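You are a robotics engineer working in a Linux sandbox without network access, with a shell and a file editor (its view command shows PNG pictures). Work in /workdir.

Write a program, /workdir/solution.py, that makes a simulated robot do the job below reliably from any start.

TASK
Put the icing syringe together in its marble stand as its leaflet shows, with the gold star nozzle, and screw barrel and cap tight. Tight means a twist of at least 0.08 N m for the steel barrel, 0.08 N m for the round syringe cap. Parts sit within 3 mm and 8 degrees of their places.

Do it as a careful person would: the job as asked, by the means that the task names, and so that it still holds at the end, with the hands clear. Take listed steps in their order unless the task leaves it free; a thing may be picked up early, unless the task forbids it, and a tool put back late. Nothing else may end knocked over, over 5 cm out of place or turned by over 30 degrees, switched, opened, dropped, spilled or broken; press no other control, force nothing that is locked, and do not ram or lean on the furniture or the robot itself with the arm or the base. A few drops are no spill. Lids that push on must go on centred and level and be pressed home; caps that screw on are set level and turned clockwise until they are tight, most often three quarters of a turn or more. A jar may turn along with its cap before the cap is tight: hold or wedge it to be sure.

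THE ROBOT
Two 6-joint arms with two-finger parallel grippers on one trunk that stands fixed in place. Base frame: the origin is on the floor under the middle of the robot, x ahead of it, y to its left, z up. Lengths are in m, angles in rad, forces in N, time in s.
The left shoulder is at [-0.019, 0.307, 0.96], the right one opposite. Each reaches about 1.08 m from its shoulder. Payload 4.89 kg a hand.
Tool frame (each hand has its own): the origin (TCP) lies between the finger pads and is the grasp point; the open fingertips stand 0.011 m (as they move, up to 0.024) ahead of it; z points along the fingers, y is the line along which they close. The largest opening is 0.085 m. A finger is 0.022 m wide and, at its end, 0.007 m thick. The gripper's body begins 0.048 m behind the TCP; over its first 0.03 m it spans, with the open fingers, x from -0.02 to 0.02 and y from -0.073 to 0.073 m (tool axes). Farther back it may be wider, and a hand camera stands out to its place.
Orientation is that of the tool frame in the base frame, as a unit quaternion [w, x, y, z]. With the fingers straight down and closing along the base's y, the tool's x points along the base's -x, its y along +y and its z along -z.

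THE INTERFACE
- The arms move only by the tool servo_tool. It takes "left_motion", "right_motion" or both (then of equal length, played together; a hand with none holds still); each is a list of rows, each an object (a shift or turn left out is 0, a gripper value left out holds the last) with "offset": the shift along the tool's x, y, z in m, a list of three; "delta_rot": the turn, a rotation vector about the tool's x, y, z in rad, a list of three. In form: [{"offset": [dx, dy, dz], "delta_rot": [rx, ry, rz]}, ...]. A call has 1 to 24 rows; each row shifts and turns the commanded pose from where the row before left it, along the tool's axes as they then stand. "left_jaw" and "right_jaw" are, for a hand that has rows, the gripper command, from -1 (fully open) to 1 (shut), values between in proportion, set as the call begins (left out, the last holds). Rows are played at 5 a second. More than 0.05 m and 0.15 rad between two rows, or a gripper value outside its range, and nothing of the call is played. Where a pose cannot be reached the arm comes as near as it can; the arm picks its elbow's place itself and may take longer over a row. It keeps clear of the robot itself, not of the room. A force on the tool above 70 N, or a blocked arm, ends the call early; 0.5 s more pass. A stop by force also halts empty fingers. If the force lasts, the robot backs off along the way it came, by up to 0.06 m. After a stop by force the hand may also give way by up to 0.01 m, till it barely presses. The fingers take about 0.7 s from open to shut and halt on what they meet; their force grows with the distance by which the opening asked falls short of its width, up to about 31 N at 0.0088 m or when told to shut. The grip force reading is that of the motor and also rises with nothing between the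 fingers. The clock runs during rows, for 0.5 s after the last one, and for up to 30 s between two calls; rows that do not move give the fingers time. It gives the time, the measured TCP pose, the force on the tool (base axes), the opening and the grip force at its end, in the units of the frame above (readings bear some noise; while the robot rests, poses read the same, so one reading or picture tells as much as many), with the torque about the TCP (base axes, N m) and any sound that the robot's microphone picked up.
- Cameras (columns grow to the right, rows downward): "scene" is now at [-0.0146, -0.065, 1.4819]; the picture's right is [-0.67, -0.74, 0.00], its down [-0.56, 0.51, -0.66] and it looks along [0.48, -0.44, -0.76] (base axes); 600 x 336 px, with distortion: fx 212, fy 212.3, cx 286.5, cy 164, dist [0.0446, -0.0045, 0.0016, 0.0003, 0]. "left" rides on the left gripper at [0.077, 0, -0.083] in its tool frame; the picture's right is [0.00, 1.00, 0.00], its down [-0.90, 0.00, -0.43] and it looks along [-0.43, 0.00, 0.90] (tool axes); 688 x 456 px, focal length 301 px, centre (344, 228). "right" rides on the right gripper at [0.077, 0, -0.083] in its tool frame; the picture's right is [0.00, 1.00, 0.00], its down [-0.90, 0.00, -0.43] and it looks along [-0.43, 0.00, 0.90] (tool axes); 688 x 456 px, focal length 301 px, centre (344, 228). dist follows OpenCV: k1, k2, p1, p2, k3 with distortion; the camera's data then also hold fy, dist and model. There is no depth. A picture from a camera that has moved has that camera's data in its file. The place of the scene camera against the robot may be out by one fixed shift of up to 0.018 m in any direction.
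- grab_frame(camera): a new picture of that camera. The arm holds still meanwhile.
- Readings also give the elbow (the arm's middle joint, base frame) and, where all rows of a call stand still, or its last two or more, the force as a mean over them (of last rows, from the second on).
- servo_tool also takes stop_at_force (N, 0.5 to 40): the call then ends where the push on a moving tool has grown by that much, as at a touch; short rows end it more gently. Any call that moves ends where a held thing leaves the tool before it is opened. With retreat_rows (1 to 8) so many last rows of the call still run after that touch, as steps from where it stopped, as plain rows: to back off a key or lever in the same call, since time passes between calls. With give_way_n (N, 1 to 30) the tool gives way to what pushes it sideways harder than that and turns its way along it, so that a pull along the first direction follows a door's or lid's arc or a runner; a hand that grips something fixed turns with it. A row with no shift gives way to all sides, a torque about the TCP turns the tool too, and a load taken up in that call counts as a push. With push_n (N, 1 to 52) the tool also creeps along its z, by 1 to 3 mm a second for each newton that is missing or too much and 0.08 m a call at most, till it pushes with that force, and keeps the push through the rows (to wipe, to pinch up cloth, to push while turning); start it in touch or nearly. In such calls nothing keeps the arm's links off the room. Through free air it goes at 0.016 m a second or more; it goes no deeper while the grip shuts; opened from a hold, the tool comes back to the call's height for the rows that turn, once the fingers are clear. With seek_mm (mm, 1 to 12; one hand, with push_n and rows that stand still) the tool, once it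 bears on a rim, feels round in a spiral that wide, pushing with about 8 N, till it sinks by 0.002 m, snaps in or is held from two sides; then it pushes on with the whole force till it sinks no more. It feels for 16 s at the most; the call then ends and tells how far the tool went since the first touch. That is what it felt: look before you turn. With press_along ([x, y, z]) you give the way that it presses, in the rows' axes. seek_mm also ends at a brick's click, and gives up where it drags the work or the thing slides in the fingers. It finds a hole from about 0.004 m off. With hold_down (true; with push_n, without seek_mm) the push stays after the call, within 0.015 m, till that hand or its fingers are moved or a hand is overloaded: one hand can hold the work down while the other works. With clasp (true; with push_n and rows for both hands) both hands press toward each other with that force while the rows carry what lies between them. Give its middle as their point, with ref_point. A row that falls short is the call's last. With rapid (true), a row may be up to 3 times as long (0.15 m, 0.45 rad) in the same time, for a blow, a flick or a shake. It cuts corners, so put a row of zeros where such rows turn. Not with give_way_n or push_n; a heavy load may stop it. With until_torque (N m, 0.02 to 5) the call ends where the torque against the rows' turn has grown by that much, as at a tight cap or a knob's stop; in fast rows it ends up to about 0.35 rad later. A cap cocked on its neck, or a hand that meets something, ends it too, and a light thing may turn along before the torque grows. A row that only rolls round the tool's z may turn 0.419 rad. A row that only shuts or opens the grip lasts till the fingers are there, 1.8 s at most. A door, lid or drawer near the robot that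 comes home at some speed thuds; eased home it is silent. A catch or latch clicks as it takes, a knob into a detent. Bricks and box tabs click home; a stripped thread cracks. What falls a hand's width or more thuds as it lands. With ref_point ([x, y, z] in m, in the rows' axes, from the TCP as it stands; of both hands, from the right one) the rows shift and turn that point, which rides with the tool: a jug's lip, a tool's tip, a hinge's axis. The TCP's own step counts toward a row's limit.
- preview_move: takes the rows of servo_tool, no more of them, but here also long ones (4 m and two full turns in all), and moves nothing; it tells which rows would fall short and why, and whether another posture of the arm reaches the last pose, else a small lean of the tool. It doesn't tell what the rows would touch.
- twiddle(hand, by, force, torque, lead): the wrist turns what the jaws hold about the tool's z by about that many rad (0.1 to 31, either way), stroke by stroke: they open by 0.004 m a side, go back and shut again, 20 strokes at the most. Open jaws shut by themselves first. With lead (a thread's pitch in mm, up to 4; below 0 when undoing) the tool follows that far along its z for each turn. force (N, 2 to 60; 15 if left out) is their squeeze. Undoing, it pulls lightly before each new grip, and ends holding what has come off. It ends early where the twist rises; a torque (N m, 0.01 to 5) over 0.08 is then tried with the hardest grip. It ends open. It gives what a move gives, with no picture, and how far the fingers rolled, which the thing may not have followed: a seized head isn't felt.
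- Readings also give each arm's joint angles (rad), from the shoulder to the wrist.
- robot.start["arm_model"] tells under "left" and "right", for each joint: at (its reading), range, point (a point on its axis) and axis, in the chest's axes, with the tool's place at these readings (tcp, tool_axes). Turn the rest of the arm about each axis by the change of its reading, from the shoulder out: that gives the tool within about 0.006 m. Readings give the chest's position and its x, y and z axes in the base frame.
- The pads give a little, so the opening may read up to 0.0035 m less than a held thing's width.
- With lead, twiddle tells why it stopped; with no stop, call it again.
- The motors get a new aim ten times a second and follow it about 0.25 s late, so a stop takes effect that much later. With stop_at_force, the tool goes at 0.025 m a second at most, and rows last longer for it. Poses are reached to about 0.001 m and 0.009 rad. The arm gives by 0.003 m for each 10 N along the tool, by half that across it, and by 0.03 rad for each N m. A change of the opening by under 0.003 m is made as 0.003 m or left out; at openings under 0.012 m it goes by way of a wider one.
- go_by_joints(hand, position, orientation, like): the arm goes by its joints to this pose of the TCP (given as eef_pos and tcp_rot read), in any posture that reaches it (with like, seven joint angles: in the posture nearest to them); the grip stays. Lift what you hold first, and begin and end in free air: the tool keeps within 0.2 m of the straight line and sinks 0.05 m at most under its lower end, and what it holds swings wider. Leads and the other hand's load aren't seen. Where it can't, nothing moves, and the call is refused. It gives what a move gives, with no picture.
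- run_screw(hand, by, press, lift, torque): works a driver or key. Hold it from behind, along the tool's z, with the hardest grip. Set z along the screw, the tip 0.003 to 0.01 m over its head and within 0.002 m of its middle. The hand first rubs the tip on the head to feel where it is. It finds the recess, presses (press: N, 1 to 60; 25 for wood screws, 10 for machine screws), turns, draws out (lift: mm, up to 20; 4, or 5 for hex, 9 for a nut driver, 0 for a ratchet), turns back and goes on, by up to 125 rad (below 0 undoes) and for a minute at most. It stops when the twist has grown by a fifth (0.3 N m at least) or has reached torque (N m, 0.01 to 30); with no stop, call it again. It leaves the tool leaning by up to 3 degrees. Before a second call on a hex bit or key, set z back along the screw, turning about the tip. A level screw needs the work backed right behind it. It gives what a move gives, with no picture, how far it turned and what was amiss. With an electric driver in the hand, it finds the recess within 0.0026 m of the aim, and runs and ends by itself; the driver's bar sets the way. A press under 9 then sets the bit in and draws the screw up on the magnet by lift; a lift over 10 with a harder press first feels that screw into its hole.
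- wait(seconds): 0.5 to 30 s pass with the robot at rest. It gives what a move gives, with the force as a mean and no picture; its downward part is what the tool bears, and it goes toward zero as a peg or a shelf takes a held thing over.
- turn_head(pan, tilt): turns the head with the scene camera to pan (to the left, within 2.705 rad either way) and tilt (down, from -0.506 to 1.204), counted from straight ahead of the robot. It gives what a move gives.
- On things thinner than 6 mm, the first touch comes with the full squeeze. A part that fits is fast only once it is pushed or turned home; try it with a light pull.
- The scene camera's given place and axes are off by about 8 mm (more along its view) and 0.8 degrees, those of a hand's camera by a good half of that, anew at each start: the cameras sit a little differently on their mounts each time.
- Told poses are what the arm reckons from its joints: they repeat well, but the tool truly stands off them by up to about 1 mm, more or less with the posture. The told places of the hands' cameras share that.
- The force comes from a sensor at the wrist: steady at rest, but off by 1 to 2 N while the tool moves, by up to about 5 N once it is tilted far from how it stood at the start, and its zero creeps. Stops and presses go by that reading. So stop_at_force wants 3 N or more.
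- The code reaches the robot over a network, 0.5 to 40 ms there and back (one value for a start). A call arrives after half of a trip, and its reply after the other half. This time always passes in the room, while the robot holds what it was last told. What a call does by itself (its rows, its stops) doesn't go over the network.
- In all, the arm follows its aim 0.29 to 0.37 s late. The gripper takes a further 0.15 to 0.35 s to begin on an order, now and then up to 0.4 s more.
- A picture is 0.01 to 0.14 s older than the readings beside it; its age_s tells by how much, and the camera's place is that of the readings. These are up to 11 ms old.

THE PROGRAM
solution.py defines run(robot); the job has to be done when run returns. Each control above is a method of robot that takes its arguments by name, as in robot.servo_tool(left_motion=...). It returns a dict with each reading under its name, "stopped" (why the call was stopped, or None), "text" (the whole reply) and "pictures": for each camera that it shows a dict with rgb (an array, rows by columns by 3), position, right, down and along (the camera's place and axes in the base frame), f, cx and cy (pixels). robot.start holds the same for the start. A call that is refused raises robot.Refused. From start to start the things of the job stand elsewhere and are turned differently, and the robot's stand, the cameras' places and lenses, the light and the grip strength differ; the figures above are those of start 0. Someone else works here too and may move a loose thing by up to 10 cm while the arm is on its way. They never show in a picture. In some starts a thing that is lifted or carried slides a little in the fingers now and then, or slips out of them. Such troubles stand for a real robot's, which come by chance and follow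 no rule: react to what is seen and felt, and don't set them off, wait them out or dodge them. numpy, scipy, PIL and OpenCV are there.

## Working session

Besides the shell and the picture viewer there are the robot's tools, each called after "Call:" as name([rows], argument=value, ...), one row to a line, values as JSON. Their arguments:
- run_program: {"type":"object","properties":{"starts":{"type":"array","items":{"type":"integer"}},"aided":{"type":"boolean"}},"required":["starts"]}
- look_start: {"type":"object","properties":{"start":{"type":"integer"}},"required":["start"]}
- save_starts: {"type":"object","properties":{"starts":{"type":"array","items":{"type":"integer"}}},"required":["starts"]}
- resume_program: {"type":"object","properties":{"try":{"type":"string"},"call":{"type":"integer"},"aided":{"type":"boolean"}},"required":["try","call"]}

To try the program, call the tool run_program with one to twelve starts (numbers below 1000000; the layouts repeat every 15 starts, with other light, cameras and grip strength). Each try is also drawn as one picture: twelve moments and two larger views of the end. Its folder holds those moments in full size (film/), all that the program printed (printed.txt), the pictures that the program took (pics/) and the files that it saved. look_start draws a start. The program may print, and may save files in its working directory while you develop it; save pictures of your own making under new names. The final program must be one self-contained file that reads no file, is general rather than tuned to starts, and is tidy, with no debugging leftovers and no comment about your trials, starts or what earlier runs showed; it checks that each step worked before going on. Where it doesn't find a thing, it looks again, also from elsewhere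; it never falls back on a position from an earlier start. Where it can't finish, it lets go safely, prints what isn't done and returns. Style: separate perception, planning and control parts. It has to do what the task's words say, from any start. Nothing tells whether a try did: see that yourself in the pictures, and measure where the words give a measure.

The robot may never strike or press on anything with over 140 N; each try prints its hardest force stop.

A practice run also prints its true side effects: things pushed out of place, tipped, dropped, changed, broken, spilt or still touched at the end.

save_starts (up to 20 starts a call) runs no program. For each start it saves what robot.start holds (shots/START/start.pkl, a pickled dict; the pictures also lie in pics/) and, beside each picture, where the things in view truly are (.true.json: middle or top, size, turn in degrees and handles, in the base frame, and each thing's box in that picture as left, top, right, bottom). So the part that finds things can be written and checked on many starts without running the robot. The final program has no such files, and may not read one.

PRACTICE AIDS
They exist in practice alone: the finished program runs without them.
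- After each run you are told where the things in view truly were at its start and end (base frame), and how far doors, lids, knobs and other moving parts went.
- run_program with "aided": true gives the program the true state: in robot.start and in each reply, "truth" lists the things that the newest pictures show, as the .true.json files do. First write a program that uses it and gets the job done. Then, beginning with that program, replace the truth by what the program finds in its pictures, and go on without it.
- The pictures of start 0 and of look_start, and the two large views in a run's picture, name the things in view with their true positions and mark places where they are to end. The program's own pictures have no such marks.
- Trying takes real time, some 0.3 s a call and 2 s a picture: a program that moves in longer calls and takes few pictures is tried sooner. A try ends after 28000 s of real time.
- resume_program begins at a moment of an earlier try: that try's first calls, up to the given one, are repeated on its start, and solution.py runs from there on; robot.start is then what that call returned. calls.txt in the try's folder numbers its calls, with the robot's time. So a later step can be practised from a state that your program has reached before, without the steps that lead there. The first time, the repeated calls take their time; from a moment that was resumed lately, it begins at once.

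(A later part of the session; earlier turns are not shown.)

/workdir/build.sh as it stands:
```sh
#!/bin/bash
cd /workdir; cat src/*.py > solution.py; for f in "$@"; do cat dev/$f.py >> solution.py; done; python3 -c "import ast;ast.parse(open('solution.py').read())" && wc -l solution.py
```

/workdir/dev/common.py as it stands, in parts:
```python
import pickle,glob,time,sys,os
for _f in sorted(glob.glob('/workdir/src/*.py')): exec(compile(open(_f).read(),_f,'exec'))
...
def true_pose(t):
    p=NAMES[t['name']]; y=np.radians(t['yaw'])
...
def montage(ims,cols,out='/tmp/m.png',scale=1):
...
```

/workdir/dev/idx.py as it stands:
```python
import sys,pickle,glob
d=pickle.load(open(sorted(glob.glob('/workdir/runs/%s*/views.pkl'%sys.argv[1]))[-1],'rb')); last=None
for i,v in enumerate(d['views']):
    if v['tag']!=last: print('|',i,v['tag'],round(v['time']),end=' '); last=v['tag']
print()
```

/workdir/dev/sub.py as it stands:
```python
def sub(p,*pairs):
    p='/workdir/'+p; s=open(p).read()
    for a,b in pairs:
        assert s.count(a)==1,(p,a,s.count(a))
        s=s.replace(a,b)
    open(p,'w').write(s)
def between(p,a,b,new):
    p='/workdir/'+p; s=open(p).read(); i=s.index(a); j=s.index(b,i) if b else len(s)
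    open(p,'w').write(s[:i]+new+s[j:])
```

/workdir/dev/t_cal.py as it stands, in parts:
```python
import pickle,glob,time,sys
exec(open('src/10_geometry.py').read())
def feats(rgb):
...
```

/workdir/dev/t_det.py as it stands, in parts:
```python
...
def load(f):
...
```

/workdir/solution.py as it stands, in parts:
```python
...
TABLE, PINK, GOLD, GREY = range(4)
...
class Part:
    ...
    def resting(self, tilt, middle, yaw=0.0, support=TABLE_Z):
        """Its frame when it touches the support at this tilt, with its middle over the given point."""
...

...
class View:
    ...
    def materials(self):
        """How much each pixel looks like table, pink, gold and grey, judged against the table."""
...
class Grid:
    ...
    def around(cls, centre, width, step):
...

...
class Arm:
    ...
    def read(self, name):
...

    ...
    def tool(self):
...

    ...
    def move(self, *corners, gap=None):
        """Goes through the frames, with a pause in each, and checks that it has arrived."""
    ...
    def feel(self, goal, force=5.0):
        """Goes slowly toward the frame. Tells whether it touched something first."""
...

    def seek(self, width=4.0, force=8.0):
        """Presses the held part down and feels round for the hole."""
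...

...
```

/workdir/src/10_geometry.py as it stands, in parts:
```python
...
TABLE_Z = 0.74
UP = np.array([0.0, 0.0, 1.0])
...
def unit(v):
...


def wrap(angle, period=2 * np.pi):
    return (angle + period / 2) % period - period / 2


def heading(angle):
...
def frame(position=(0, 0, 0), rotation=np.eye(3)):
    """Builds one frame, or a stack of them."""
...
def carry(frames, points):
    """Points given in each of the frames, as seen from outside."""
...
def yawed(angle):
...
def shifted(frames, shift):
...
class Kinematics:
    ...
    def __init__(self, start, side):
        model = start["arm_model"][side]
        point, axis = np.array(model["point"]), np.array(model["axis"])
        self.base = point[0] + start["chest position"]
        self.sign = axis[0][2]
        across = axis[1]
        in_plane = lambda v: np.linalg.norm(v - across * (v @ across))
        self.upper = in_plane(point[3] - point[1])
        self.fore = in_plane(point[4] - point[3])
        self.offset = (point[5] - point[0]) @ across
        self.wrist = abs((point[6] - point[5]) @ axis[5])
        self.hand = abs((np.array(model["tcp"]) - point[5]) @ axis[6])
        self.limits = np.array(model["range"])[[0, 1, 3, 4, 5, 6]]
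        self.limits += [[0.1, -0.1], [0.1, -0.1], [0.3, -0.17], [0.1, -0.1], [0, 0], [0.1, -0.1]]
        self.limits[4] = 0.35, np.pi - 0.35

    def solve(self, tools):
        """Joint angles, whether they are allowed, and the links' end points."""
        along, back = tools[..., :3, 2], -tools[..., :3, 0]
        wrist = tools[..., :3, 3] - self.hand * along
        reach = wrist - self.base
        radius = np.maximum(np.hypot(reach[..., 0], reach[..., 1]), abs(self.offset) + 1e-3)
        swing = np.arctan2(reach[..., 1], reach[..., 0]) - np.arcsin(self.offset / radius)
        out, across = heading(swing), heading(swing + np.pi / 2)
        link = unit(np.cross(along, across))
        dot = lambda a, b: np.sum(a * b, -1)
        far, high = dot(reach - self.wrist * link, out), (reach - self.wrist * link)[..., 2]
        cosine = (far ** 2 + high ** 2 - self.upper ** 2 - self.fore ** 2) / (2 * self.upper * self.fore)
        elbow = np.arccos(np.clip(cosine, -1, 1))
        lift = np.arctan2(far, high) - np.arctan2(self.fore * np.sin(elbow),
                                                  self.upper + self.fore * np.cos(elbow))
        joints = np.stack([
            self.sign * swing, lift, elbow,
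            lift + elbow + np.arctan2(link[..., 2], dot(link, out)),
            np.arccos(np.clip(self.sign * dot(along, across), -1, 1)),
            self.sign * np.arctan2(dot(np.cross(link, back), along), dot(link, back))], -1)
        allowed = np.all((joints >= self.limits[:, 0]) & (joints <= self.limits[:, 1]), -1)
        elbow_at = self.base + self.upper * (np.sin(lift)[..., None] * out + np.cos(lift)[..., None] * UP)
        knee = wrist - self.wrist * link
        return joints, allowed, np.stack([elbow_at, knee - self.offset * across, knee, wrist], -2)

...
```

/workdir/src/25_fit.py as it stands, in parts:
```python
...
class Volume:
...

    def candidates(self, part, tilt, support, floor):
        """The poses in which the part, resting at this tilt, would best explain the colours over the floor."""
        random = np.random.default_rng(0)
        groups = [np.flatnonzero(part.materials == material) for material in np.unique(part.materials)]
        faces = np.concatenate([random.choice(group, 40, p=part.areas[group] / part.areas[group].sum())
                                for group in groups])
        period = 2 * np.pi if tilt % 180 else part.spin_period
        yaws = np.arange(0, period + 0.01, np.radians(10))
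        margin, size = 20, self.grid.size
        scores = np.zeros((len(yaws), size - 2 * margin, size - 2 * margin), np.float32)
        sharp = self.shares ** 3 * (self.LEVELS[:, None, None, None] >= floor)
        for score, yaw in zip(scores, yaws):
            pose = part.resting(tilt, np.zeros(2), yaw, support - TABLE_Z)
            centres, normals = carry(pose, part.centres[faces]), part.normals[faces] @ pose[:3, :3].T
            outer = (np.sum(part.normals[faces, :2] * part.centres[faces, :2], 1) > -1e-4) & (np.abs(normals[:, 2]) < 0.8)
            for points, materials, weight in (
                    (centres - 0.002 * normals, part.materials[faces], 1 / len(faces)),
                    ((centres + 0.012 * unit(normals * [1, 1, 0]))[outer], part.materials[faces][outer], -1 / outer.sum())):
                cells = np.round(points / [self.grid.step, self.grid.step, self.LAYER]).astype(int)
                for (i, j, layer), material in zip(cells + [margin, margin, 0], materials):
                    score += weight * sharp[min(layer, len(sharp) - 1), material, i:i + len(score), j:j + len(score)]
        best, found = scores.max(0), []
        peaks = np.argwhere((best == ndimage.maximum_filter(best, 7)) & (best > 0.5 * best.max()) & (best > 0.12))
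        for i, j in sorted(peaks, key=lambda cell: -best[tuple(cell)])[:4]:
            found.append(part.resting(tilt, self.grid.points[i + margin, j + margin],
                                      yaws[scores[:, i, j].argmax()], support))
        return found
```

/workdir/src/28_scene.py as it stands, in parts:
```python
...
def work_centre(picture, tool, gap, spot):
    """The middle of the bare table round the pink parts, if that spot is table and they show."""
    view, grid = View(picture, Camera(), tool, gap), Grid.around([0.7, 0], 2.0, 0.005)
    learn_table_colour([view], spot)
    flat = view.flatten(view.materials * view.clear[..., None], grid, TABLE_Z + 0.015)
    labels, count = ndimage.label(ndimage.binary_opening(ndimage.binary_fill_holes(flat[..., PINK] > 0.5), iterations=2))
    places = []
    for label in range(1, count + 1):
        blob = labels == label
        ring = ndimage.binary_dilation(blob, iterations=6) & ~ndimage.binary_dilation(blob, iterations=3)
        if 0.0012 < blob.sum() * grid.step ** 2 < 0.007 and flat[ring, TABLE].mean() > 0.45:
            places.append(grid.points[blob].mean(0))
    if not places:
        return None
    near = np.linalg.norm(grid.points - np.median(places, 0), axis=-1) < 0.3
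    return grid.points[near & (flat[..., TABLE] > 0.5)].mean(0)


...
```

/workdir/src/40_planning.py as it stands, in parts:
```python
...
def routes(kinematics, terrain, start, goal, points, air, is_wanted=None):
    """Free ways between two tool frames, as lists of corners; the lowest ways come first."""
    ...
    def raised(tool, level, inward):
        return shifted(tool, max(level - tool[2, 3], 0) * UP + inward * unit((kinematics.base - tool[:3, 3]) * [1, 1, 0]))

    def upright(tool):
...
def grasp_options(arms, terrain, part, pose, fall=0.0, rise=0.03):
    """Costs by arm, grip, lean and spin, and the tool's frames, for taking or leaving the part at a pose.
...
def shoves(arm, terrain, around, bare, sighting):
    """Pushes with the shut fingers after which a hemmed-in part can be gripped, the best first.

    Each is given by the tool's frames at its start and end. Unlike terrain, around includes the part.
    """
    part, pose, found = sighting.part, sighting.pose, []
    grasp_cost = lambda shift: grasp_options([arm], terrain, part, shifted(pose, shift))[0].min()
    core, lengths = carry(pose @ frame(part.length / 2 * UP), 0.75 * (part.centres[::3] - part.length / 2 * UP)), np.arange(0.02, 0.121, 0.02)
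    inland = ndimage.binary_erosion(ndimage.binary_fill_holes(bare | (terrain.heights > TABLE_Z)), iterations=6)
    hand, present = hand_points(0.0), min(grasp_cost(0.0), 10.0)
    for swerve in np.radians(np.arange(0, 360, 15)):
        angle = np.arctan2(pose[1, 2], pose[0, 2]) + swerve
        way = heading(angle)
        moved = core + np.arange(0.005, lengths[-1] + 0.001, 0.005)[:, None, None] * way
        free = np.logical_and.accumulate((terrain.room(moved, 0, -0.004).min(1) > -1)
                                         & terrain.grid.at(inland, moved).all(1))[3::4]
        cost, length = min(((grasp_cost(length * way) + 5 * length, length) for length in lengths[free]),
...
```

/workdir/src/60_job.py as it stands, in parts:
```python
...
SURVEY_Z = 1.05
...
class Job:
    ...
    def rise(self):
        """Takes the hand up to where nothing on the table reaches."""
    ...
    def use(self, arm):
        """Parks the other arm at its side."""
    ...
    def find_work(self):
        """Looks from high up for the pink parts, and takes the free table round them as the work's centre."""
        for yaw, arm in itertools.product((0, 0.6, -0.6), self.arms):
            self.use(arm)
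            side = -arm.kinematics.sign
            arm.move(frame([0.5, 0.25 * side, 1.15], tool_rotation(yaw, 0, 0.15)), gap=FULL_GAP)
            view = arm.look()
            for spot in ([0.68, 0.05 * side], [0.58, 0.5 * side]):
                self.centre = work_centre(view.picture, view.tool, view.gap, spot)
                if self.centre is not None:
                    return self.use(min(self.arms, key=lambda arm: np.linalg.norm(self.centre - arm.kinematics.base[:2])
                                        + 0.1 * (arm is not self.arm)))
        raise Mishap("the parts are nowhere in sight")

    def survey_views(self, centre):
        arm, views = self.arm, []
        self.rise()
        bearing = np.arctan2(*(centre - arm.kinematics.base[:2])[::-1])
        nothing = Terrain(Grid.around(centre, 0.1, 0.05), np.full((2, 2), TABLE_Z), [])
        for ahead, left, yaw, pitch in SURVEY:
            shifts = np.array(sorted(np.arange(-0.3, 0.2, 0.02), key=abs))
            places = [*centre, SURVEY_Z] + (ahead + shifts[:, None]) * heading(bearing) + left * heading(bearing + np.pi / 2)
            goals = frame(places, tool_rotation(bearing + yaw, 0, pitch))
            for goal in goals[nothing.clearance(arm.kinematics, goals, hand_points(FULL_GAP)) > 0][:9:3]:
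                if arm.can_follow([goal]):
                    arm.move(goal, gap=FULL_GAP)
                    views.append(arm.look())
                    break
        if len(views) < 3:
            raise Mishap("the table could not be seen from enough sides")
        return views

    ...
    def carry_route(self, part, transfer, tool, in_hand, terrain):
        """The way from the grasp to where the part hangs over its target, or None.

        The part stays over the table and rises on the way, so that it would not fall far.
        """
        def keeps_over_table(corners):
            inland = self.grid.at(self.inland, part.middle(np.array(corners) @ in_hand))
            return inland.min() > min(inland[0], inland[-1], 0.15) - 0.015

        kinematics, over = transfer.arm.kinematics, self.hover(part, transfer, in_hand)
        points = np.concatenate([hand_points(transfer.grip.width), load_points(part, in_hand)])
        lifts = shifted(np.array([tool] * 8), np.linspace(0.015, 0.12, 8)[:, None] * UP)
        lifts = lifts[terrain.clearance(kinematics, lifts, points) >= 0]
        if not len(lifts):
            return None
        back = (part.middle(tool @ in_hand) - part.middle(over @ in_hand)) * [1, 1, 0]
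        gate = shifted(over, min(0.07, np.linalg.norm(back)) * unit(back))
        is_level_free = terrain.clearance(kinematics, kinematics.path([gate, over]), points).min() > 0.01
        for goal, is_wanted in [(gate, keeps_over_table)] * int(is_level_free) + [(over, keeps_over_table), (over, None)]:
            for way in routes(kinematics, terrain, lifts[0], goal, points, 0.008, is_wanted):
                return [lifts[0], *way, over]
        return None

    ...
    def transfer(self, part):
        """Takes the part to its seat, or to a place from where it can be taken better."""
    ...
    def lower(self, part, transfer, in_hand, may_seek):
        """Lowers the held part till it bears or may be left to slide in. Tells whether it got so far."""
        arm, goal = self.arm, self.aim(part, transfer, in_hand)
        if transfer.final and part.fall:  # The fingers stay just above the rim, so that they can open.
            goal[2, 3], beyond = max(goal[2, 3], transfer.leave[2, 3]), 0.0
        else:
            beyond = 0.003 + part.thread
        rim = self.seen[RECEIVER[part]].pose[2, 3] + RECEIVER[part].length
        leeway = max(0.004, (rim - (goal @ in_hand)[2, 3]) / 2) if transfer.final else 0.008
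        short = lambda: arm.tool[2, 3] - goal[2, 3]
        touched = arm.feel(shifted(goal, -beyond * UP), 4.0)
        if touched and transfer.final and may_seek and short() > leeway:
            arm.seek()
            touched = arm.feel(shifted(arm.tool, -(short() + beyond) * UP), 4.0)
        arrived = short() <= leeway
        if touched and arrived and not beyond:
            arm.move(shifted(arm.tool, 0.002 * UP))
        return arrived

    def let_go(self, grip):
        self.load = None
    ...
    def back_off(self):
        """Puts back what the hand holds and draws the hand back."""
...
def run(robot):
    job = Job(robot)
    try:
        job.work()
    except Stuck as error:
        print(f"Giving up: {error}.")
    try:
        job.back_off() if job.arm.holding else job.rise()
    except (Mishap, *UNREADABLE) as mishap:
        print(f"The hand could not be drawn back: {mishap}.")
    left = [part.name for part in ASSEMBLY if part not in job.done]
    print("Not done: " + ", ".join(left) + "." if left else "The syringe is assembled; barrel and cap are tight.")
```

```bash
cd /workdir; cat > /tmp/e.py <<'E'
exec(open('/workdir/dev/sub.py').read())
between('src/25_fit.py','    def candidates(self',None,'''    def template(self, part, faces, pose):
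        """Cells, materials and weights: for the part's colours on it, and against the same ones round it."""
        centres, normals = carry(pose, part.centres[faces]), part.normals[faces] @ pose[:3, :3].T
        outer = np.sum(part.normals[faces, :2] * part.centres[faces, :2], 1) > -1e-4
        outer &= np.abs(normals[:, 2]) < 0.8
        points = np.concatenate([centres - 0.002 * normals, (centres + 0.012 * unit(normals * [1, 1, 0]))[outer]])
        cells = np.round(points / [self.grid.step, self.grid.step, self.LAYER]).astype(int)
        weights = [1 / len(faces)] * len(faces) + [-1 / outer.sum()] * outer.sum()
        return zip(cells, part.materials[np.append(faces, faces[outer])], weights)

    def candidates(self, part, tilt, support, floor):
        """The poses in which the part, resting at this tilt, would best explain the colours over the floor."""
        random = np.random.default_rng(0)
        groups = [np.flatnonzero(part.materials == material) for material in np.unique(part.materials)]
        faces = np.concatenate([random.choice(group, 40, p=part.areas[group] / part.areas[group].sum())
                                for group in groups])
        period = 2 * np.pi if tilt % 180 else part.spin_period
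        yaws = np.arange(0, period + 0.01, np.radians(10))
        margin = 20
        size = self.grid.size - 2 * margin
        scores = np.zeros((len(yaws), size, size), np.float32)
        sharp = self.shares ** 3 * (self.LEVELS[:, None, None, None] >= floor)
        for score, yaw in zip(scores, yaws):
            pose = part.resting(tilt, np.zeros(2), yaw, support - TABLE_Z)
            for (i, j, layer), material, weight in self.template(part, faces, pose):
                score += weight * sharp[min(layer, len(sharp) - 1), material, margin + i:, margin + j:][:size, :size]
        best = scores.max(0)
        peaks = np.argwhere((best == ndimage.maximum_filter(best, 7)) & (best > max(0.5 * best.max(), 0.12)))
        return [part.resting(tilt, self.grid.points[margin + i, margin + j], yaws[scores[:, i, j].argmax()], support)
                for i, j in sorted(peaks, key=lambda cell: -best[tuple(cell)])[:4]]
''')
sub('src/28_scene.py',("""    labels, count = ndimage.label(ndimage.binary_opening(ndimage.binary_fill_holes(flat[..., PINK] > 0.5), iterations=2))
""","""    pink = ndimage.binary_opening(ndimage.binary_fill_holes(flat[..., PINK] > 0.5), iterations=2)
    labels, count = ndimage.label(pink)
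"""))
sub('src/40_planning.py',("""        return shifted(tool, max(level - tool[2, 3], 0) * UP + inward * unit((kinematics.base - tool[:3, 3]) * [1, 1, 0]))
""","""        homeward = unit((kinematics.base - tool[:3, 3]) * [1, 1, 0])
        return shifted(tool, max(level - tool[2, 3], 0) * UP + inward * homeward)
"""),
("""    grasp_cost = lambda shift: grasp_options([arm], terrain, part, shifted(pose, shift))[0].min()
    core, lengths = carry(pose @ frame(part.length / 2 * UP), 0.75 * (part.centres[::3] - part.length / 2 * UP)), np.arange(0.02, 0.121, 0.02)
""","""
    def grasp_cost(shift):
        return grasp_options([arm], terrain, part, shifted(pose, shift))[0].min()

    core = sighting.middle + 0.75 * (carry(pose, part.centres[::3]) - sighting.middle)
    lengths = np.arange(0.02, 0.121, 0.02)
"""))
sub('src/60_job.py',("""            places = [*centre, SURVEY_Z] + (ahead + shifts[:, None]) * heading(bearing) + left * heading(bearing + np.pi / 2)
""","""            places = [*centre, SURVEY_Z] + ([ahead, left, 0] + np.outer(shifts, [1, 0, 0])) @ yawed(bearing).T
"""),
("""                    return self.use(min(self.arms, key=lambda arm: np.linalg.norm(self.centre - arm.kinematics.base[:2])
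                                        + 0.1 * (arm is not self.arm)))
""","""                    reaches = [np.linalg.norm(self.centre - other.kinematics.base[:2]) + 0.1 * (other is not arm)
                               for other in self.arms]
                    return self.use(self.arms[np.argmin(reaches)])
"""),
("""        for goal, is_wanted in [(gate, keeps_over_table)] * int(is_level_free) + [(over, keeps_over_table), (over, None)]:
            for way in routes(kinematics, terrain, lifts[0], goal, points, 0.008, is_wanted):
                return [lifts[0], *way, over]
""","""        choices = [(gate, keeps_over_table), (over, keeps_over_table), (over, None)]
        for goal, is_wanted in choices[0 if is_level_free else 1:]:
            for way in routes(kinematics, terrain, lifts[0], goal, points, 0.008, is_wanted):
                return [lifts[0], *way] + [over] * (goal is gate)
"""),
("            beyond = 0.003 + part.thread\n","            beyond = 0.008 + part.thread\n"),
("""        short = lambda: arm.tool[2, 3] - goal[2, 3]
        touched = arm.feel(shifted(goal, -beyond * UP), 4.0)
        if touched and transfer.final and may_seek and short() > leeway:
            arm.seek()
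            touched = arm.feel(shifted(arm.tool, -(short() + beyond) * UP), 4.0)
        arrived = short() <= leeway
        if touched and arrived and not beyond:
            arm.move(shifted(arm.tool, 0.002 * UP))
        return arrived
""","""        touched = arm.feel(shifted(goal, -beyond * UP), 4.0)
        if touched and transfer.final and may_seek and arm.tool[2, 3] - goal[2, 3] > leeway:
            arm.seek()
            touched = arm.feel(shifted(arm.tool, (goal[2, 3] - beyond - arm.tool[2, 3]) * UP), 4.0)
        if arm.tool[2, 3] - goal[2, 3] > leeway or (beyond and not touched):
            return False
        if touched and not beyond:
            arm.move(shifted(arm.tool, 0.002 * UP))
        return True
"""),
("""        job.back_off() if job.arm.holding else job.rise()
""","""        if job.arm.holding:
            job.back_off()
        job.rise()
"""))
sub('src/10_geometry.py',("""        in_plane = lambda v: np.linalg.norm(v - across * (v @ across))
        self.upper = in_plane(point[3] - point[1])
        self.fore = in_plane(point[4] - point[3])
""","""        self.upper, self.fore = np.linalg.norm(np.cross(point[[3, 4]] - point[[1, 3]], across), axis=1)
"""),
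("""        dot = lambda a, b: np.sum(a * b, -1)
""",""),
("""def wrap(angle""","""def dot(a, b):
    return np.sum(a * b, -1)


def wrap(angle"""))
E
cp solution.py old/sol_before_tidy.py; python3 /tmp/e.py; ./build.sh; cat > /tmp/a.py <<'E'
import pickle,glob,numpy as np
A={};B={}
exec(open('/workdir/old/sol_before_tidy.py').read(),A); exec(open('/workdir/solution.py').read(),B)
d=pickle.load(open('/workdir/runs/022_start61/views.pkl','rb'))
for M in (A,B):
    k=M['Kinematics'](d['start'],'left'); print(k.upper,k.fore)
    vs=[w for w in d['views'] if w['tag'].startswith('survey')][:8]; last=d['views'][-1]
    cam=M['Camera'](last['error'],last['colour']); V=[M['View'](w['pic'],cam,w['tool'],w['gap']) for w in vs]
    g=M['Grid'].around(last['seen']['stand'][:2,3],1.3,.005); vol=M['Volume'](V,g)
    for p,t in (('BARREL',90),('NOZZLE',0),('STAND',0)):
        print(np.round([c[:3,3] for c in vol.candidates(M[p],t,.74,.74)],4).tolist())
E
python3 /tmp/a.py; awk 'length>120{print FILENAME":"FNR": "length}' src/*.py
```

```text
1884 solution.py
0.4249847800632616 0.3918968322371535
[[0.8056, -0.0659, 0.7619], [0.6274, -0.093, 0.7619], [0.8529, -0.1473, 0.7619], [0.8394, -0.1492, 0.7619]]
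[[0.7749, 0.087, 0.74]]
[[0.8649, -0.088, 0.74], [1.0249, -0.053, 0.74], [0.8499, 0.172, 0.74], [1.2049, -0.208, 0.74]]
0.4249944908123964 0.39190578697746337
[[0.8056, -0.0659, 0.7619], [0.6274, -0.093, 0.7619], [0.8529, -0.1473, 0.7619], [0.8394, -0.1492, 0.7619]]
[[0.7749, 0.087, 0.74]]
[[0.8649, -0.088, 0.74], [1.0249, -0.053, 0.74], [0.8499, 0.172, 0.74], [1.2049, -0.208, 0.74]]
```

```bash
cd /workdir; ./build.sh debug
```

```text
1951 solution.py
```

Call:
run_program(starts=[70,71,72,73,74,85,86,87,88,89], aided=true)

```text
start 70: the program ran to its end; ended at 502 s after 259 calls; force stops 0; side effects: none; picture: runs/023_start70/film.png
truly, at the start (base frame, m): marble syringe stand middle [0.785, -0.047, 0.765], turned 132.0 degrees; six-sided collar middle [0.533, -0.041, 0.754], turned 76.0 degrees; star nozzle middle [0.626, -0.1, 0.759], turned -89.0 degrees; plunger middle [0.611, -0.006, 0.809], turned 141.0 degrees; steel barrel middle [0.746, -0.229, 0.762], turned 56.0 degrees; round syringe cap middle [0.889, -0.144, 0.749], turned -16.0 degrees; plain nozzle middle [0.668, 0.159, 0.767], turned -45.0 degrees; hulled strawberry middle [0.839, -0.322, 0.761], turned -45.0 degrees; nozzle block middle [0.647, 0.138, 0.758], turned -45.0 degrees; hulled strawberry middle [0.877, -0.36, 0.761], turned 25.0 degrees; hulled strawberry middle [0.881, -0.28, 0.761], turned 165.0 degrees; strawberry plate middle [0.898, -0.339, 0.744], turned -45.0 degrees; hulled strawberry middle [0.915, -0.398, 0.761], turned 95.0 degrees; hulled strawberry middle [0.919, -0.318, 0.761], turned -125.0 degrees; hulled strawberry middle [0.958, -0.356, 0.761], turned -55.0 degrees; icing syringe leaflet middle [0.913, 0.176, 0.873], turned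 -47.0 degrees
truly, at the end (base frame, m): marble syringe stand middle [0.785, -0.047, 0.765], turned 132.0 degrees; six-sided collar middle [0.785, -0.047, 0.79], turned 9.0 degrees; star nozzle middle [0.785, -0.047, 0.771], turned -92.0 degrees; plunger middle [0.785, -0.047, 0.86], turned 126.0 degrees; steel barrel middle [0.785, -0.047, 0.833], turned 24.0 degrees; round syringe cap middle [0.785, -0.047, 0.881], turned 155.0 degrees; icing syringe leaflet middle [0.913, 0.176, 0.873], turned -47.0 degrees; plain nozzle middle [0.668, 0.159, 0.767], turned -45.0 degrees; hulled strawberry middle [0.881, -0.28, 0.761], turned 165.0 degrees; nozzle block middle [0.647, 0.138, 0.758], turned -45.0 degrees; small red velvet cake middle [1.029, -0.222, 0.787], turned -45.0 degrees; hulled strawberry middle [0.839, -0.322, 0.761], turned -45.0 degrees; hulled strawberry middle [0.919, -0.318, 0.761], turned -125.0 degrees; hulled strawberry middle [0.877, -0.36, 0.761], turned 25.0 degrees; strawberry plate middle [0.898, -0.339, 0.744], turned -45.0 degrees; hulled strawberry middle [0.958, -0.356, 0.761], turned -55.0 degrees
The syringe is assembled; barrel and cap are tight.

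start 71: the program ran to its end; ended at 497 s after 258 calls; force stops 0; side effects: none; picture: runs/023_start71/film.png
truly, at the start (base frame, m): marble syringe stand middle [0.746, -0.052, 0.765], turned 66.0 degrees; six-sided collar middle [0.558, 0.01, 0.754], turned 45.0 degrees; star nozzle middle [0.622, -0.093, 0.759], turned -22.0 degrees; plunger middle [0.885, -0.016, 0.809], turned -95.0 degrees; steel barrel middle [0.849, -0.213, 0.762], turned -25.0 degrees; round syringe cap middle [0.918, -0.114, 0.749], turned -54.0 degrees; plain nozzle middle [0.704, 0.124, 0.767], turned -45.0 degrees; nozzle block middle [0.682, 0.103, 0.758], turned -45.0 degrees; hulled strawberry middle [0.874, -0.357, 0.761], turned -45.0 degrees
truly, at the end (base frame, m): marble syringe stand middle [0.746, -0.052, 0.765], turned 66.0 degrees; six-sided collar middle [0.746, -0.052, 0.79], turned 63.0 degrees; star nozzle middle [0.747, -0.052, 0.771], turned -5.0 degrees; plunger middle [0.746, -0.052, 0.86], turned -85.0 degrees; steel barrel middle [0.746, -0.052, 0.833], turned -17.0 degrees; round syringe cap middle [0.746, -0.052, 0.881], turned 128.0 degrees; plain nozzle middle [0.704, 0.124, 0.767], turned -45.0 degrees; nozzle block middle [0.682, 0.103, 0.758], turned -45.0 degrees; icing syringe leaflet middle [1.023, 0.106, 0.873], turned -42.0 degrees; hulled strawberry middle [0.917, -0.315, 0.761], turned 165.0 degrees; hulled strawberry middle [0.874, -0.357, 0.761], turned -45.0 degrees
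The syringe is assembled; barrel and cap are tight.

start 72: the program ran to its end; ended at 660 s after 334 calls; force stops 0; side effects: none; picture: runs/023_start72/film.png
truly, at the start (base frame, m): marble syringe stand middle [0.629, -0.519, 0.765], turned -155.0 degrees; six-sided collar middle [0.637, -0.4, 0.754], turned -89.0 degrees; star nozzle middle [0.514, -0.348, 0.759], turned -157.0 degrees; plunger middle [0.68, -0.668, 0.809], turned -174.0 degrees; steel barrel middle [0.469, -0.497, 0.762], turned 109.0 degrees; round syringe cap middle [0.505, -0.663, 0.749], turned 129.0 degrees; hulled strawberry middle [0.465, -0.771, 0.761], turned -90.0 degrees; hulled strawberry middle [0.525, -0.771, 0.761], turned 120.0 degrees; hulled strawberry middle [0.465, -0.825, 0.761], turned -20.0 degrees; hulled strawberry middle [0.525, -0.825, 0.761], turned -170.0 degrees; strawberry plate middle [0.495, -0.825, 0.744], turned -90.0 degrees; hulled strawberry middle [0.465, -0.879, 0.761], turned 50.0 degrees; plain nozzle middle [0.685, -0.31, 0.767], turned -90.0 degrees; nozzle block middle [0.655, -0.31, 0.758], turned -90.0 degrees; hulled strawberry middle [0.525, -0.879, 0.761], turned -100.0 degrees; small red velvet cake middle [0.67, -0.835, 0.787], turned -90.0 degrees
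truly, at the end (base frame, m): marble syringe stand middle [0.629, -0.519, 0.765], turned -155.0 degrees; six-sided collar middle [0.629, -0.519, 0.79], turned 22.0 degrees; star nozzle middle [0.629, -0.519, 0.771], turned -151.0 degrees; plunger middle [0.629, -0.519, 0.86], turned 173.0 degrees; steel barrel middle [0.629, -0.519, 0.833], turned 86.0 degrees; round syringe cap middle [0.629, -0.519, 0.881], turned -65.0 degrees; icing syringe leaflet middle [0.874, -0.563, 0.873], turned -87.0 degrees; plain nozzle middle [0.685, -0.31, 0.767], turned -90.0 degrees; nozzle block middle [0.655, -0.31, 0.758], turned -90.0 degrees; hulled strawberry middle [0.525, -0.771, 0.761], turned 120.0 degrees; small red velvet cake middle [0.67, -0.835, 0.787], turned -90.0 degrees; hulled strawberry middle [0.465, -0.771, 0.761], turned -90.0 degrees; hulled strawberry middle [0.525, -0.825, 0.761], turned -170.0 degrees; strawberry plate middle [0.495, -0.825, 0.744], turned -90.0 degrees; hulled strawberry middle [0.465, -0.825, 0.761], turned -20.0 degrees
Looking again: the barrel slipped out of the fingers.
The syringe is assembled; barrel and cap are tight.

start 73: the program ran to its end; ended at 490 s after 268 calls; force stops 0; side effects: none; picture: runs/023_start73/film.png
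truly, at the start (base frame, m): marble syringe stand middle [0.863, -0.164, 0.765], turned 41.0 degrees; six-sided collar middle [0.518, -0.04, 0.754], turned 89.0 degrees; star nozzle middle [0.627, -0.041, 0.759], turned -17.0 degrees; plunger middle [0.725, -0.289, 0.809], turned 74.0 degrees; steel barrel middle [0.725, -0.125, 0.762], turned -167.0 degrees; round syringe cap middle [0.655, -0.22, 0.749], turned 152.0 degrees; hulled strawberry middle [0.803, -0.358, 0.761], turned -45.0 degrees; hulled strawberry middle [0.841, -0.396, 0.761], turned 25.0 degrees; hulled strawberry middle [0.846, -0.315, 0.761], turned 165.0 degrees; plain nozzle middle [0.633, 0.124, 0.767], turned -45.0 degrees; hulled strawberry middle [0.88, -0.434, 0.761], turned 95.0 degrees; nozzle block middle [0.612, 0.103, 0.758], turned -45.0 degrees; strawberry plate middle [0.863, -0.375, 0.744], turned -45.0 degrees; hulled strawberry middle [0.884, -0.354, 0.761], turned -125.0 degrees; hulled strawberry middle [0.922, -0.392, 0.761], turned -55.0 degrees; small red velvet cake middle [0.993, -0.258, 0.787], turned -45.0 degrees
truly, at the end (base frame, m): marble syringe stand middle [0.863, -0.164, 0.765], turned 41.0 degrees; six-sided collar middle [0.863, -0.164, 0.79], turned 38.0 degrees; star nozzle middle [0.863, -0.164, 0.771], turned -33.0 degrees; plunger middle [0.862, -0.164, 0.86], turned 74.0 degrees; steel barrel middle [0.863, -0.164, 0.833], turned 151.0 degrees; round syringe cap middle [0.863, -0.164, 0.881], turned -21.0 degrees; hulled strawberry middle [0.846, -0.315, 0.761], turned 165.0 degrees; small red velvet cake middle [0.993, -0.258, 0.787], turned -45.0 degrees; hulled strawberry middle [0.803, -0.358, 0.761], turned -45.0 degrees; hulled strawberry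 middle [0.884, -0.354, 0.761], turned -125.0 degrees; hulled strawberry middle [0.841, -0.396, 0.761], turned 25.0 degrees; strawberry plate middle [0.863, -0.375, 0.744], turned -45.0 degrees; icing syringe leaflet middle [0.931, 0.107, 0.873], turned -31.0 degrees; hulled strawberry middle [0.922, -0.392, 0.761], turned -55.0 degrees; hulled strawberry middle [0.88, -0.434, 0.761], turned 95.0 degrees; plain nozzle middle [0.633, 0.124, 0.767], turned -45.0 degrees
Looking again: the barrel is no longer where it was.
The syringe is assembled; barrel and cap are tight.

start 74: the program ran to its end; ended at 565 s after 306 calls; force stops 0; side effects: none; picture: runs/023_start74/film.png
truly, at the start (base frame, m): marble syringe stand middle [0.763, 0.063, 0.765], turned -4.0 degrees; six-sided collar middle [0.541, 0.054, 0.754], turned -113.0 degrees; star nozzle middle [0.66, -0.096, 0.759], turned -178.0 degrees; plunger middle [0.593, 0.0, 0.809], turned -30.0 degrees; steel barrel middle [0.967, -0.068, 0.762], turned -60.0 degrees; round syringe cap middle [0.747, -0.193, 0.749], turned 83.0 degrees; plain nozzle middle [0.704, 0.194, 0.767], turned -45.0 degrees; nozzle block middle [0.682, 0.173, 0.758], turned -45.0 degrees; hulled strawberry middle [0.874, -0.287, 0.761], turned -45.0 degrees; hulled strawberry middle [0.916, -0.245, 0.761], turned 165.0 degrees; hulled strawberry middle [0.912, -0.325, 0.761], turned 25.0 degrees; strawberry plate middle [0.933, -0.304, 0.744], turned -45.0 degrees; hulled strawberry middle [0.955, -0.283, 0.761], turned -125.0 degrees
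truly, at the end (base frame, m): marble syringe stand middle [0.763, 0.063, 0.765], turned -5.0 degrees; six-sided collar middle [0.763, 0.063, 0.79], turned -68.0 degrees; star nozzle middle [0.763, 0.062, 0.771], turned 165.0 degrees; plunger middle [0.763, 0.063, 0.86], turned -29.0 degrees; steel barrel middle [0.763, 0.063, 0.833], turned 43.0 degrees; round syringe cap middle [0.763, 0.063, 0.881], turned -70.0 degrees; plain nozzle middle [0.704, 0.194, 0.767], turned -45.0 degrees; nozzle block middle [0.682, 0.173, 0.758], turned -45.0 degrees; icing syringe leaflet middle [1.029, 0.153, 0.873], turned -45.0 degrees; hulled strawberry middle [0.916, -0.245, 0.761], turned 165.0 degrees; hulled strawberry middle [0.874, -0.287, 0.761], turned -45.0 degrees
Looking again: the collar slipped out of the fingers.
The syringe is assembled; barrel and cap are tight.

start 85: the program ran to its end; ended at 460 s after 242 calls; force stops 0; side effects: none; picture: runs/023_start85/film.png
truly, at the start (base frame, m): marble syringe stand middle [0.785, -0.047, 0.765], turned 132.0 degrees; six-sided collar middle [0.533, -0.041, 0.754], turned 76.0 degrees; star nozzle middle [0.626, -0.1, 0.759], turned -89.0 degrees; plunger middle [0.611, -0.006, 0.809], turned 141.0 degrees; steel barrel middle [0.746, -0.229, 0.762], turned 56.0 degrees; round syringe cap middle [0.889, -0.144, 0.749], turned -16.0 degrees; plain nozzle middle [0.668, 0.159, 0.767], turned -45.0 degrees; nozzle block middle [0.647, 0.138, 0.758], turned -45.0 degrees; hulled strawberry middle [0.839, -0.322, 0.761], turned -45.0 degrees; hulled strawberry middle [0.877, -0.36, 0.761], turned 25.0 degrees; hulled strawberry middle [0.881, -0.28, 0.761], turned 165.0 degrees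; icing syringe leaflet middle [0.913, 0.176, 0.873], turned -47.0 degrees; strawberry plate middle [0.898, -0.339, 0.744], turned -45.0 degrees; hulled strawberry middle [0.919, -0.318, 0.761], turned -125.0 degrees
truly, at the end (base frame, m): marble syringe stand middle [0.785, -0.047, 0.765], turned 132.0 degrees; six-sided collar middle [0.785, -0.047, 0.79], turned 69.0 degrees; star nozzle middle [0.785, -0.046, 0.771], turned -78.0 degrees; plunger middle [0.785, -0.046, 0.86], turned 142.0 degrees; steel barrel middle [0.785, -0.047, 0.833], turned 25.0 degrees; round syringe cap middle [0.785, -0.047, 0.881], turned 137.0 degrees; icing syringe leaflet middle [0.913, 0.176, 0.873], turned -47.0 degrees; plain nozzle middle [0.668, 0.159, 0.767], turned -45.0 degrees; nozzle block middle [0.647, 0.138, 0.758], turned -45.0 degrees; hulled strawberry middle [0.881, -0.28, 0.761], turned 165.0 degrees; small red velvet cake middle [1.029, -0.222, 0.787], turned -45.0 degrees; hulled strawberry middle [0.839, -0.322, 0.761], turned -45.0 degrees; hulled strawberry middle [0.919, -0.318, 0.761], turned -125.0 degrees; strawberry plate middle [0.898, -0.339, 0.744], turned -45.0 degrees; hulled strawberry middle [0.877, -0.36, 0.761], turned 25.0 degrees
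The syringe is assembled; barrel and cap are tight.

start 86: the program ran to its end; ended at 492 s after 249 calls; force stops 0; side effects: none; picture: runs/023_start86/film.png
truly, at the start (base frame, m): marble syringe stand middle [0.746, -0.052, 0.765], turned 66.0 degrees; six-sided collar middle [0.558, 0.01, 0.754], turned 45.0 degrees; star nozzle middle [0.622, -0.093, 0.759], turned -22.0 degrees; plunger middle [0.885, -0.016, 0.809], turned -95.0 degrees; steel barrel middle [0.849, -0.213, 0.762], turned -25.0 degrees; round syringe cap middle [0.918, -0.114, 0.749], turned -54.0 degrees; plain nozzle middle [0.704, 0.124, 0.767], turned -45.0 degrees; nozzle block middle [0.682, 0.103, 0.758], turned -45.0 degrees; hulled strawberry middle [0.874, -0.357, 0.761], turned -45.0 degrees; hulled strawberry middle [0.912, -0.396, 0.761], turned 25.0 degrees; hulled strawberry middle [0.917, -0.315, 0.761], turned 165.0 degrees
truly, at the end (base frame, m): marble syringe stand middle [0.746, -0.052, 0.765], turned 65.0 degrees; six-sided collar middle [0.746, -0.052, 0.79], turned 63.0 degrees; star nozzle middle [0.747, -0.053, 0.771], turned -32.0 degrees; plunger middle [0.746, -0.052, 0.86], turned -99.0 degrees; steel barrel middle [0.746, -0.052, 0.833], turned -29.0 degrees; round syringe cap middle [0.746, -0.052, 0.881], turned 135.0 degrees; plain nozzle middle [0.704, 0.124, 0.767], turned -45.0 degrees; nozzle block middle [0.682, 0.103, 0.758], turned -45.0 degrees; icing syringe leaflet middle [1.023, 0.106, 0.873], turned -42.0 degrees; hulled strawberry middle [0.917, -0.315, 0.761], turned 165.0 degrees; hulled strawberry middle [0.874, -0.357, 0.761], turned -45.0 degrees
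The syringe is assembled; barrel and cap are tight.

start 87: the program ran to its end; ended at 423 s after 254 calls; force stops 0; side effects: none; picture: runs/023_start87/film.png
truly, at the start (base frame, m): marble syringe stand middle [0.629, -0.519, 0.765], turned -155.0 degrees; six-sided collar middle [0.637, -0.4, 0.754], turned -89.0 degrees; star nozzle middle [0.514, -0.348, 0.759], turned -157.0 degrees; plunger middle [0.68, -0.668, 0.809], turned -174.0 degrees; steel barrel middle [0.469, -0.497, 0.762], turned 109.0 degrees; round syringe cap middle [0.505, -0.663, 0.749], turned 129.0 degrees; hulled strawberry middle [0.465, -0.771, 0.761], turned -90.0 degrees; plain nozzle middle [0.685, -0.31, 0.767], turned -90.0 degrees; nozzle block middle [0.655, -0.31, 0.758], turned -90.0 degrees; hulled strawberry middle [0.525, -0.771, 0.761], turned 120.0 degrees; hulled strawberry middle [0.465, -0.825, 0.761], turned -20.0 degrees; hulled strawberry middle [0.525, -0.825, 0.761], turned -170.0 degrees; strawberry plate middle [0.495, -0.825, 0.744], turned -90.0 degrees
truly, at the end (base frame, m): marble syringe stand middle [0.629, -0.519, 0.765], turned -155.0 degrees; six-sided collar middle [0.629, -0.519, 0.79], turned 25.0 degrees; star nozzle middle [0.629, -0.519, 0.771], turned -173.0 degrees; plunger middle [0.68, -0.668, 0.809], turned -174.0 degrees; steel barrel middle [0.469, -0.497, 0.762], turned 109.0 degrees; round syringe cap middle [0.505, -0.663, 0.749], turned 129.0 degrees; icing syringe leaflet middle [0.874, -0.563, 0.873], turned -87.0 degrees; plain nozzle middle [0.685, -0.31, 0.767], turned -90.0 degrees; nozzle block middle [0.655, -0.31, 0.758], turned -90.0 degrees; small red velvet cake middle [0.67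, -0.835, 0.787], turned -90.0 degrees
Giving up: the barrel can't be found.
Not done: barrel, plunger, cap.

start 88: the program ran to its end; ended at 459 s after 250 calls; force stops 0; side effects: none; picture: runs/023_start88/film.png
truly, at the start (base frame, m): marble syringe stand middle [0.863, -0.164, 0.765], turned 41.0 degrees; six-sided collar middle [0.518, -0.04, 0.754], turned 89.0 degrees; star nozzle middle [0.627, -0.041, 0.759], turned -17.0 degrees; plunger middle [0.725, -0.288, 0.809], turned 74.0 degrees; steel barrel middle [0.725, -0.125, 0.762], turned -167.0 degrees; round syringe cap middle [0.655, -0.219, 0.749], turned 152.0 degrees; plain nozzle middle [0.633, 0.124, 0.767], turned -45.0 degrees; nozzle block middle [0.612, 0.103, 0.758], turned -45.0 degrees; hulled strawberry middle [0.803, -0.357, 0.761], turned -45.0 degrees; hulled strawberry middle [0.842, -0.396, 0.761], turned 25.0 degrees; hulled strawberry middle [0.88, -0.434, 0.761], turned 95.0 degrees; hulled strawberry middle [0.846, -0.315, 0.761], turned 165.0 degrees; strawberry plate middle [0.863, -0.374, 0.744], turned -45.0 degrees; hulled strawberry middle [0.884, -0.353, 0.761], turned -125.0 degrees; hulled strawberry middle [0.922, -0.391, 0.761], turned -55.0 degrees
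truly, at the end (base frame, m): marble syringe stand middle [0.863, -0.164, 0.765], turned 41.0 degrees; six-sided collar middle [0.863, -0.164, 0.79], turned 38.0 degrees; star nozzle middle [0.863, -0.164, 0.771], turned -13.0 degrees; plunger middle [0.862, -0.163, 0.86], turned 73.0 degrees; steel barrel middle [0.863, -0.164, 0.833], turned -37.0 degrees; round syringe cap middle [0.863, -0.164, 0.881], turned -31.0 degrees; hulled strawberry middle [0.846, -0.315, 0.761], turned 165.0 degrees; small red velvet cake middle [0.994, -0.258, 0.787], turned -45.0 degrees; hulled strawberry middle [0.803, -0.357, 0.761], turned -45.0 degrees; hulled strawberry middle [0.884, -0.353, 0.761], turned -125.0 degrees; hulled strawberry middle [0.842, -0.396, 0.761], turned 25.0 degrees; strawberry plate middle [0.863, -0.374, 0.744], turned -45.0 degrees; hulled strawberry middle [0.922, -0.391, 0.761], turned -55.0 degrees; icing syringe leaflet middle [0.931, 0.107, 0.873], turned -31.0 degrees; hulled strawberry middle [0.88, -0.434, 0.761], turned 95.0 degrees; plain nozzle middle [0.633, 0.124, 0.767], turned -45.0 degrees
The syringe is assembled; barrel and cap are tight.

start 89: the program ran to its end; ended at 445 s after 247 calls; force stops 0; side effects: none; picture: runs/023_start89/film.png
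truly, at the start (base frame, m): marble syringe stand middle [0.763, 0.063, 0.765], turned -4.0 degrees; six-sided collar middle [0.541, 0.054, 0.754], turned -113.0 degrees; star nozzle middle [0.66, -0.096, 0.759], turned -178.0 degrees; plunger middle [0.593, 0.0, 0.809], turned -30.0 degrees; steel barrel middle [0.967, -0.068, 0.762], turned -60.0 degrees; round syringe cap middle [0.747, -0.193, 0.749], turned 83.0 degrees; plain nozzle middle [0.704, 0.194, 0.767], turned -45.0 degrees; nozzle block middle [0.682, 0.173, 0.758], turned -45.0 degrees; hulled strawberry middle [0.874, -0.287, 0.761], turned -45.0 degrees; hulled strawberry middle [0.916, -0.245, 0.761], turned 165.0 degrees; hulled strawberry middle [0.912, -0.325, 0.761], turned 25.0 degrees; strawberry plate middle [0.933, -0.304, 0.744], turned -45.0 degrees; hulled strawberry middle [0.955, -0.283, 0.761], turned -125.0 degrees; hulled strawberry middle [0.95, -0.363, 0.761], turned 95.0 degrees; hulled strawberry middle [0.993, -0.321, 0.761], turned -55.0 degrees
truly, at the end (base frame, m): marble syringe stand middle [0.763, 0.063, 0.765], turned -5.0 degrees; six-sided collar middle [0.763, 0.063, 0.79], turned -128.0 degrees; star nozzle middle [0.763, 0.062, 0.771], turned 157.0 degrees; plunger middle [0.763, 0.063, 0.86], turned -42.0 degrees; steel barrel middle [0.763, 0.063, 0.833], turned 51.0 degrees; round syringe cap middle [0.763, 0.063, 0.881], turned -105.0 degrees; plain nozzle middle [0.704, 0.194, 0.767], turned -45.0 degrees; nozzle block middle [0.682, 0.173, 0.758], turned -45.0 degrees; icing syringe leaflet middle [1.029, 0.153, 0.873], turned -45.0 degrees
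The syringe is assembled; barrel and cap are tight.
```

```bash
cd /workdir; grep -E "identify [0-9]|survey|MISHAP|centre" runs/023_start87/log.txt | cut -c1-260; python3 dev/idx.py 023_start87; python3 dev/v.py 023_start87 1 2 3 4 5 6 -c 2
```

```text
   6.9 centre [652.5, -370.4] right
  30.3 identify 8 | lar 0.90 t0 [-0.4, 0.5, 0.0] T0 | zle 0.51 t0 [-1.2, 0.4, 0.5] T0 | ger 0.79 t0 [-0.8, -0.1, 0.0] T0
  69.7 identify 16 | lar 0.91 t0 [-0.3, 0.4, 0.0] T0 | zle 0.56 t0 [-1.1, 0.5, 0.5] T0 | ger 0.77 t0 [-0.8, -0.1, 0.0] T0 | cap 0.74 t0 [-0.5, 0.7, 0.5] T0
 118.3 identify 16 | lar 0.90 t0 [-0.4, 0.4, -0.0] T0 | zle 0.53 t0 [-1.2, 0.4, 0.5] T0 | ger 0.78 t0 [-0.9, 0.0, 0.0] T0 | cap 0.74 t0 [-0.6, 0.7, 0.5] T0
 158.5 identify 16 | lar 0.90 t0 [-0.4, 0.4, 0.0] T0 | zle 0.57 t0 [-0.9, 0.6, 0.5] T0 | ger 0.74 t0 [-1.0, -0.0, 0.0] T0 | cap 0.72 t0 [-0.6, 0.7, 0.5] T0
 196.5 survey cam [0.2, 1.0, -7.0, -0.6, 1.9, 5.0] stand [-0.5, 0.7, -0.0] cpu 67.99
 288.9 identify 8 | ger 0.78 t0 [-0.8, -0.1, 0.0] T0 | cap 0.74 t0 [-0.7, 0.6, 0.5] T0
 326.8 identify 16 | ger 0.74 t0 [-0.8, -0.2, 0.0] T0 | cap 0.75 t0 [-0.7, 0.5, 0.5] T0
 376.0 identify 16 | ger 0.78 t0 [-0.9, 0.1, 0.0] T0 | cap 0.73 t0 [-0.7, 0.7, 0.5] T0
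 422.7 identify 16 | ger 0.75 t0 [-1.0, -0.1, 0.0] T0 | cap 0.72 t0 [-0.7, 0.7, 0.5] T0
| 0 find_work  7 | 1 survey  12 | 35 pick collar 200 | 38 transfer collar 213 | 39 inspect collar 228 | 41 pick star nozzle 237 | 44 transfer star nozzle 246 | 45 inspect star nozzle 260 | 47 survey  271 
```

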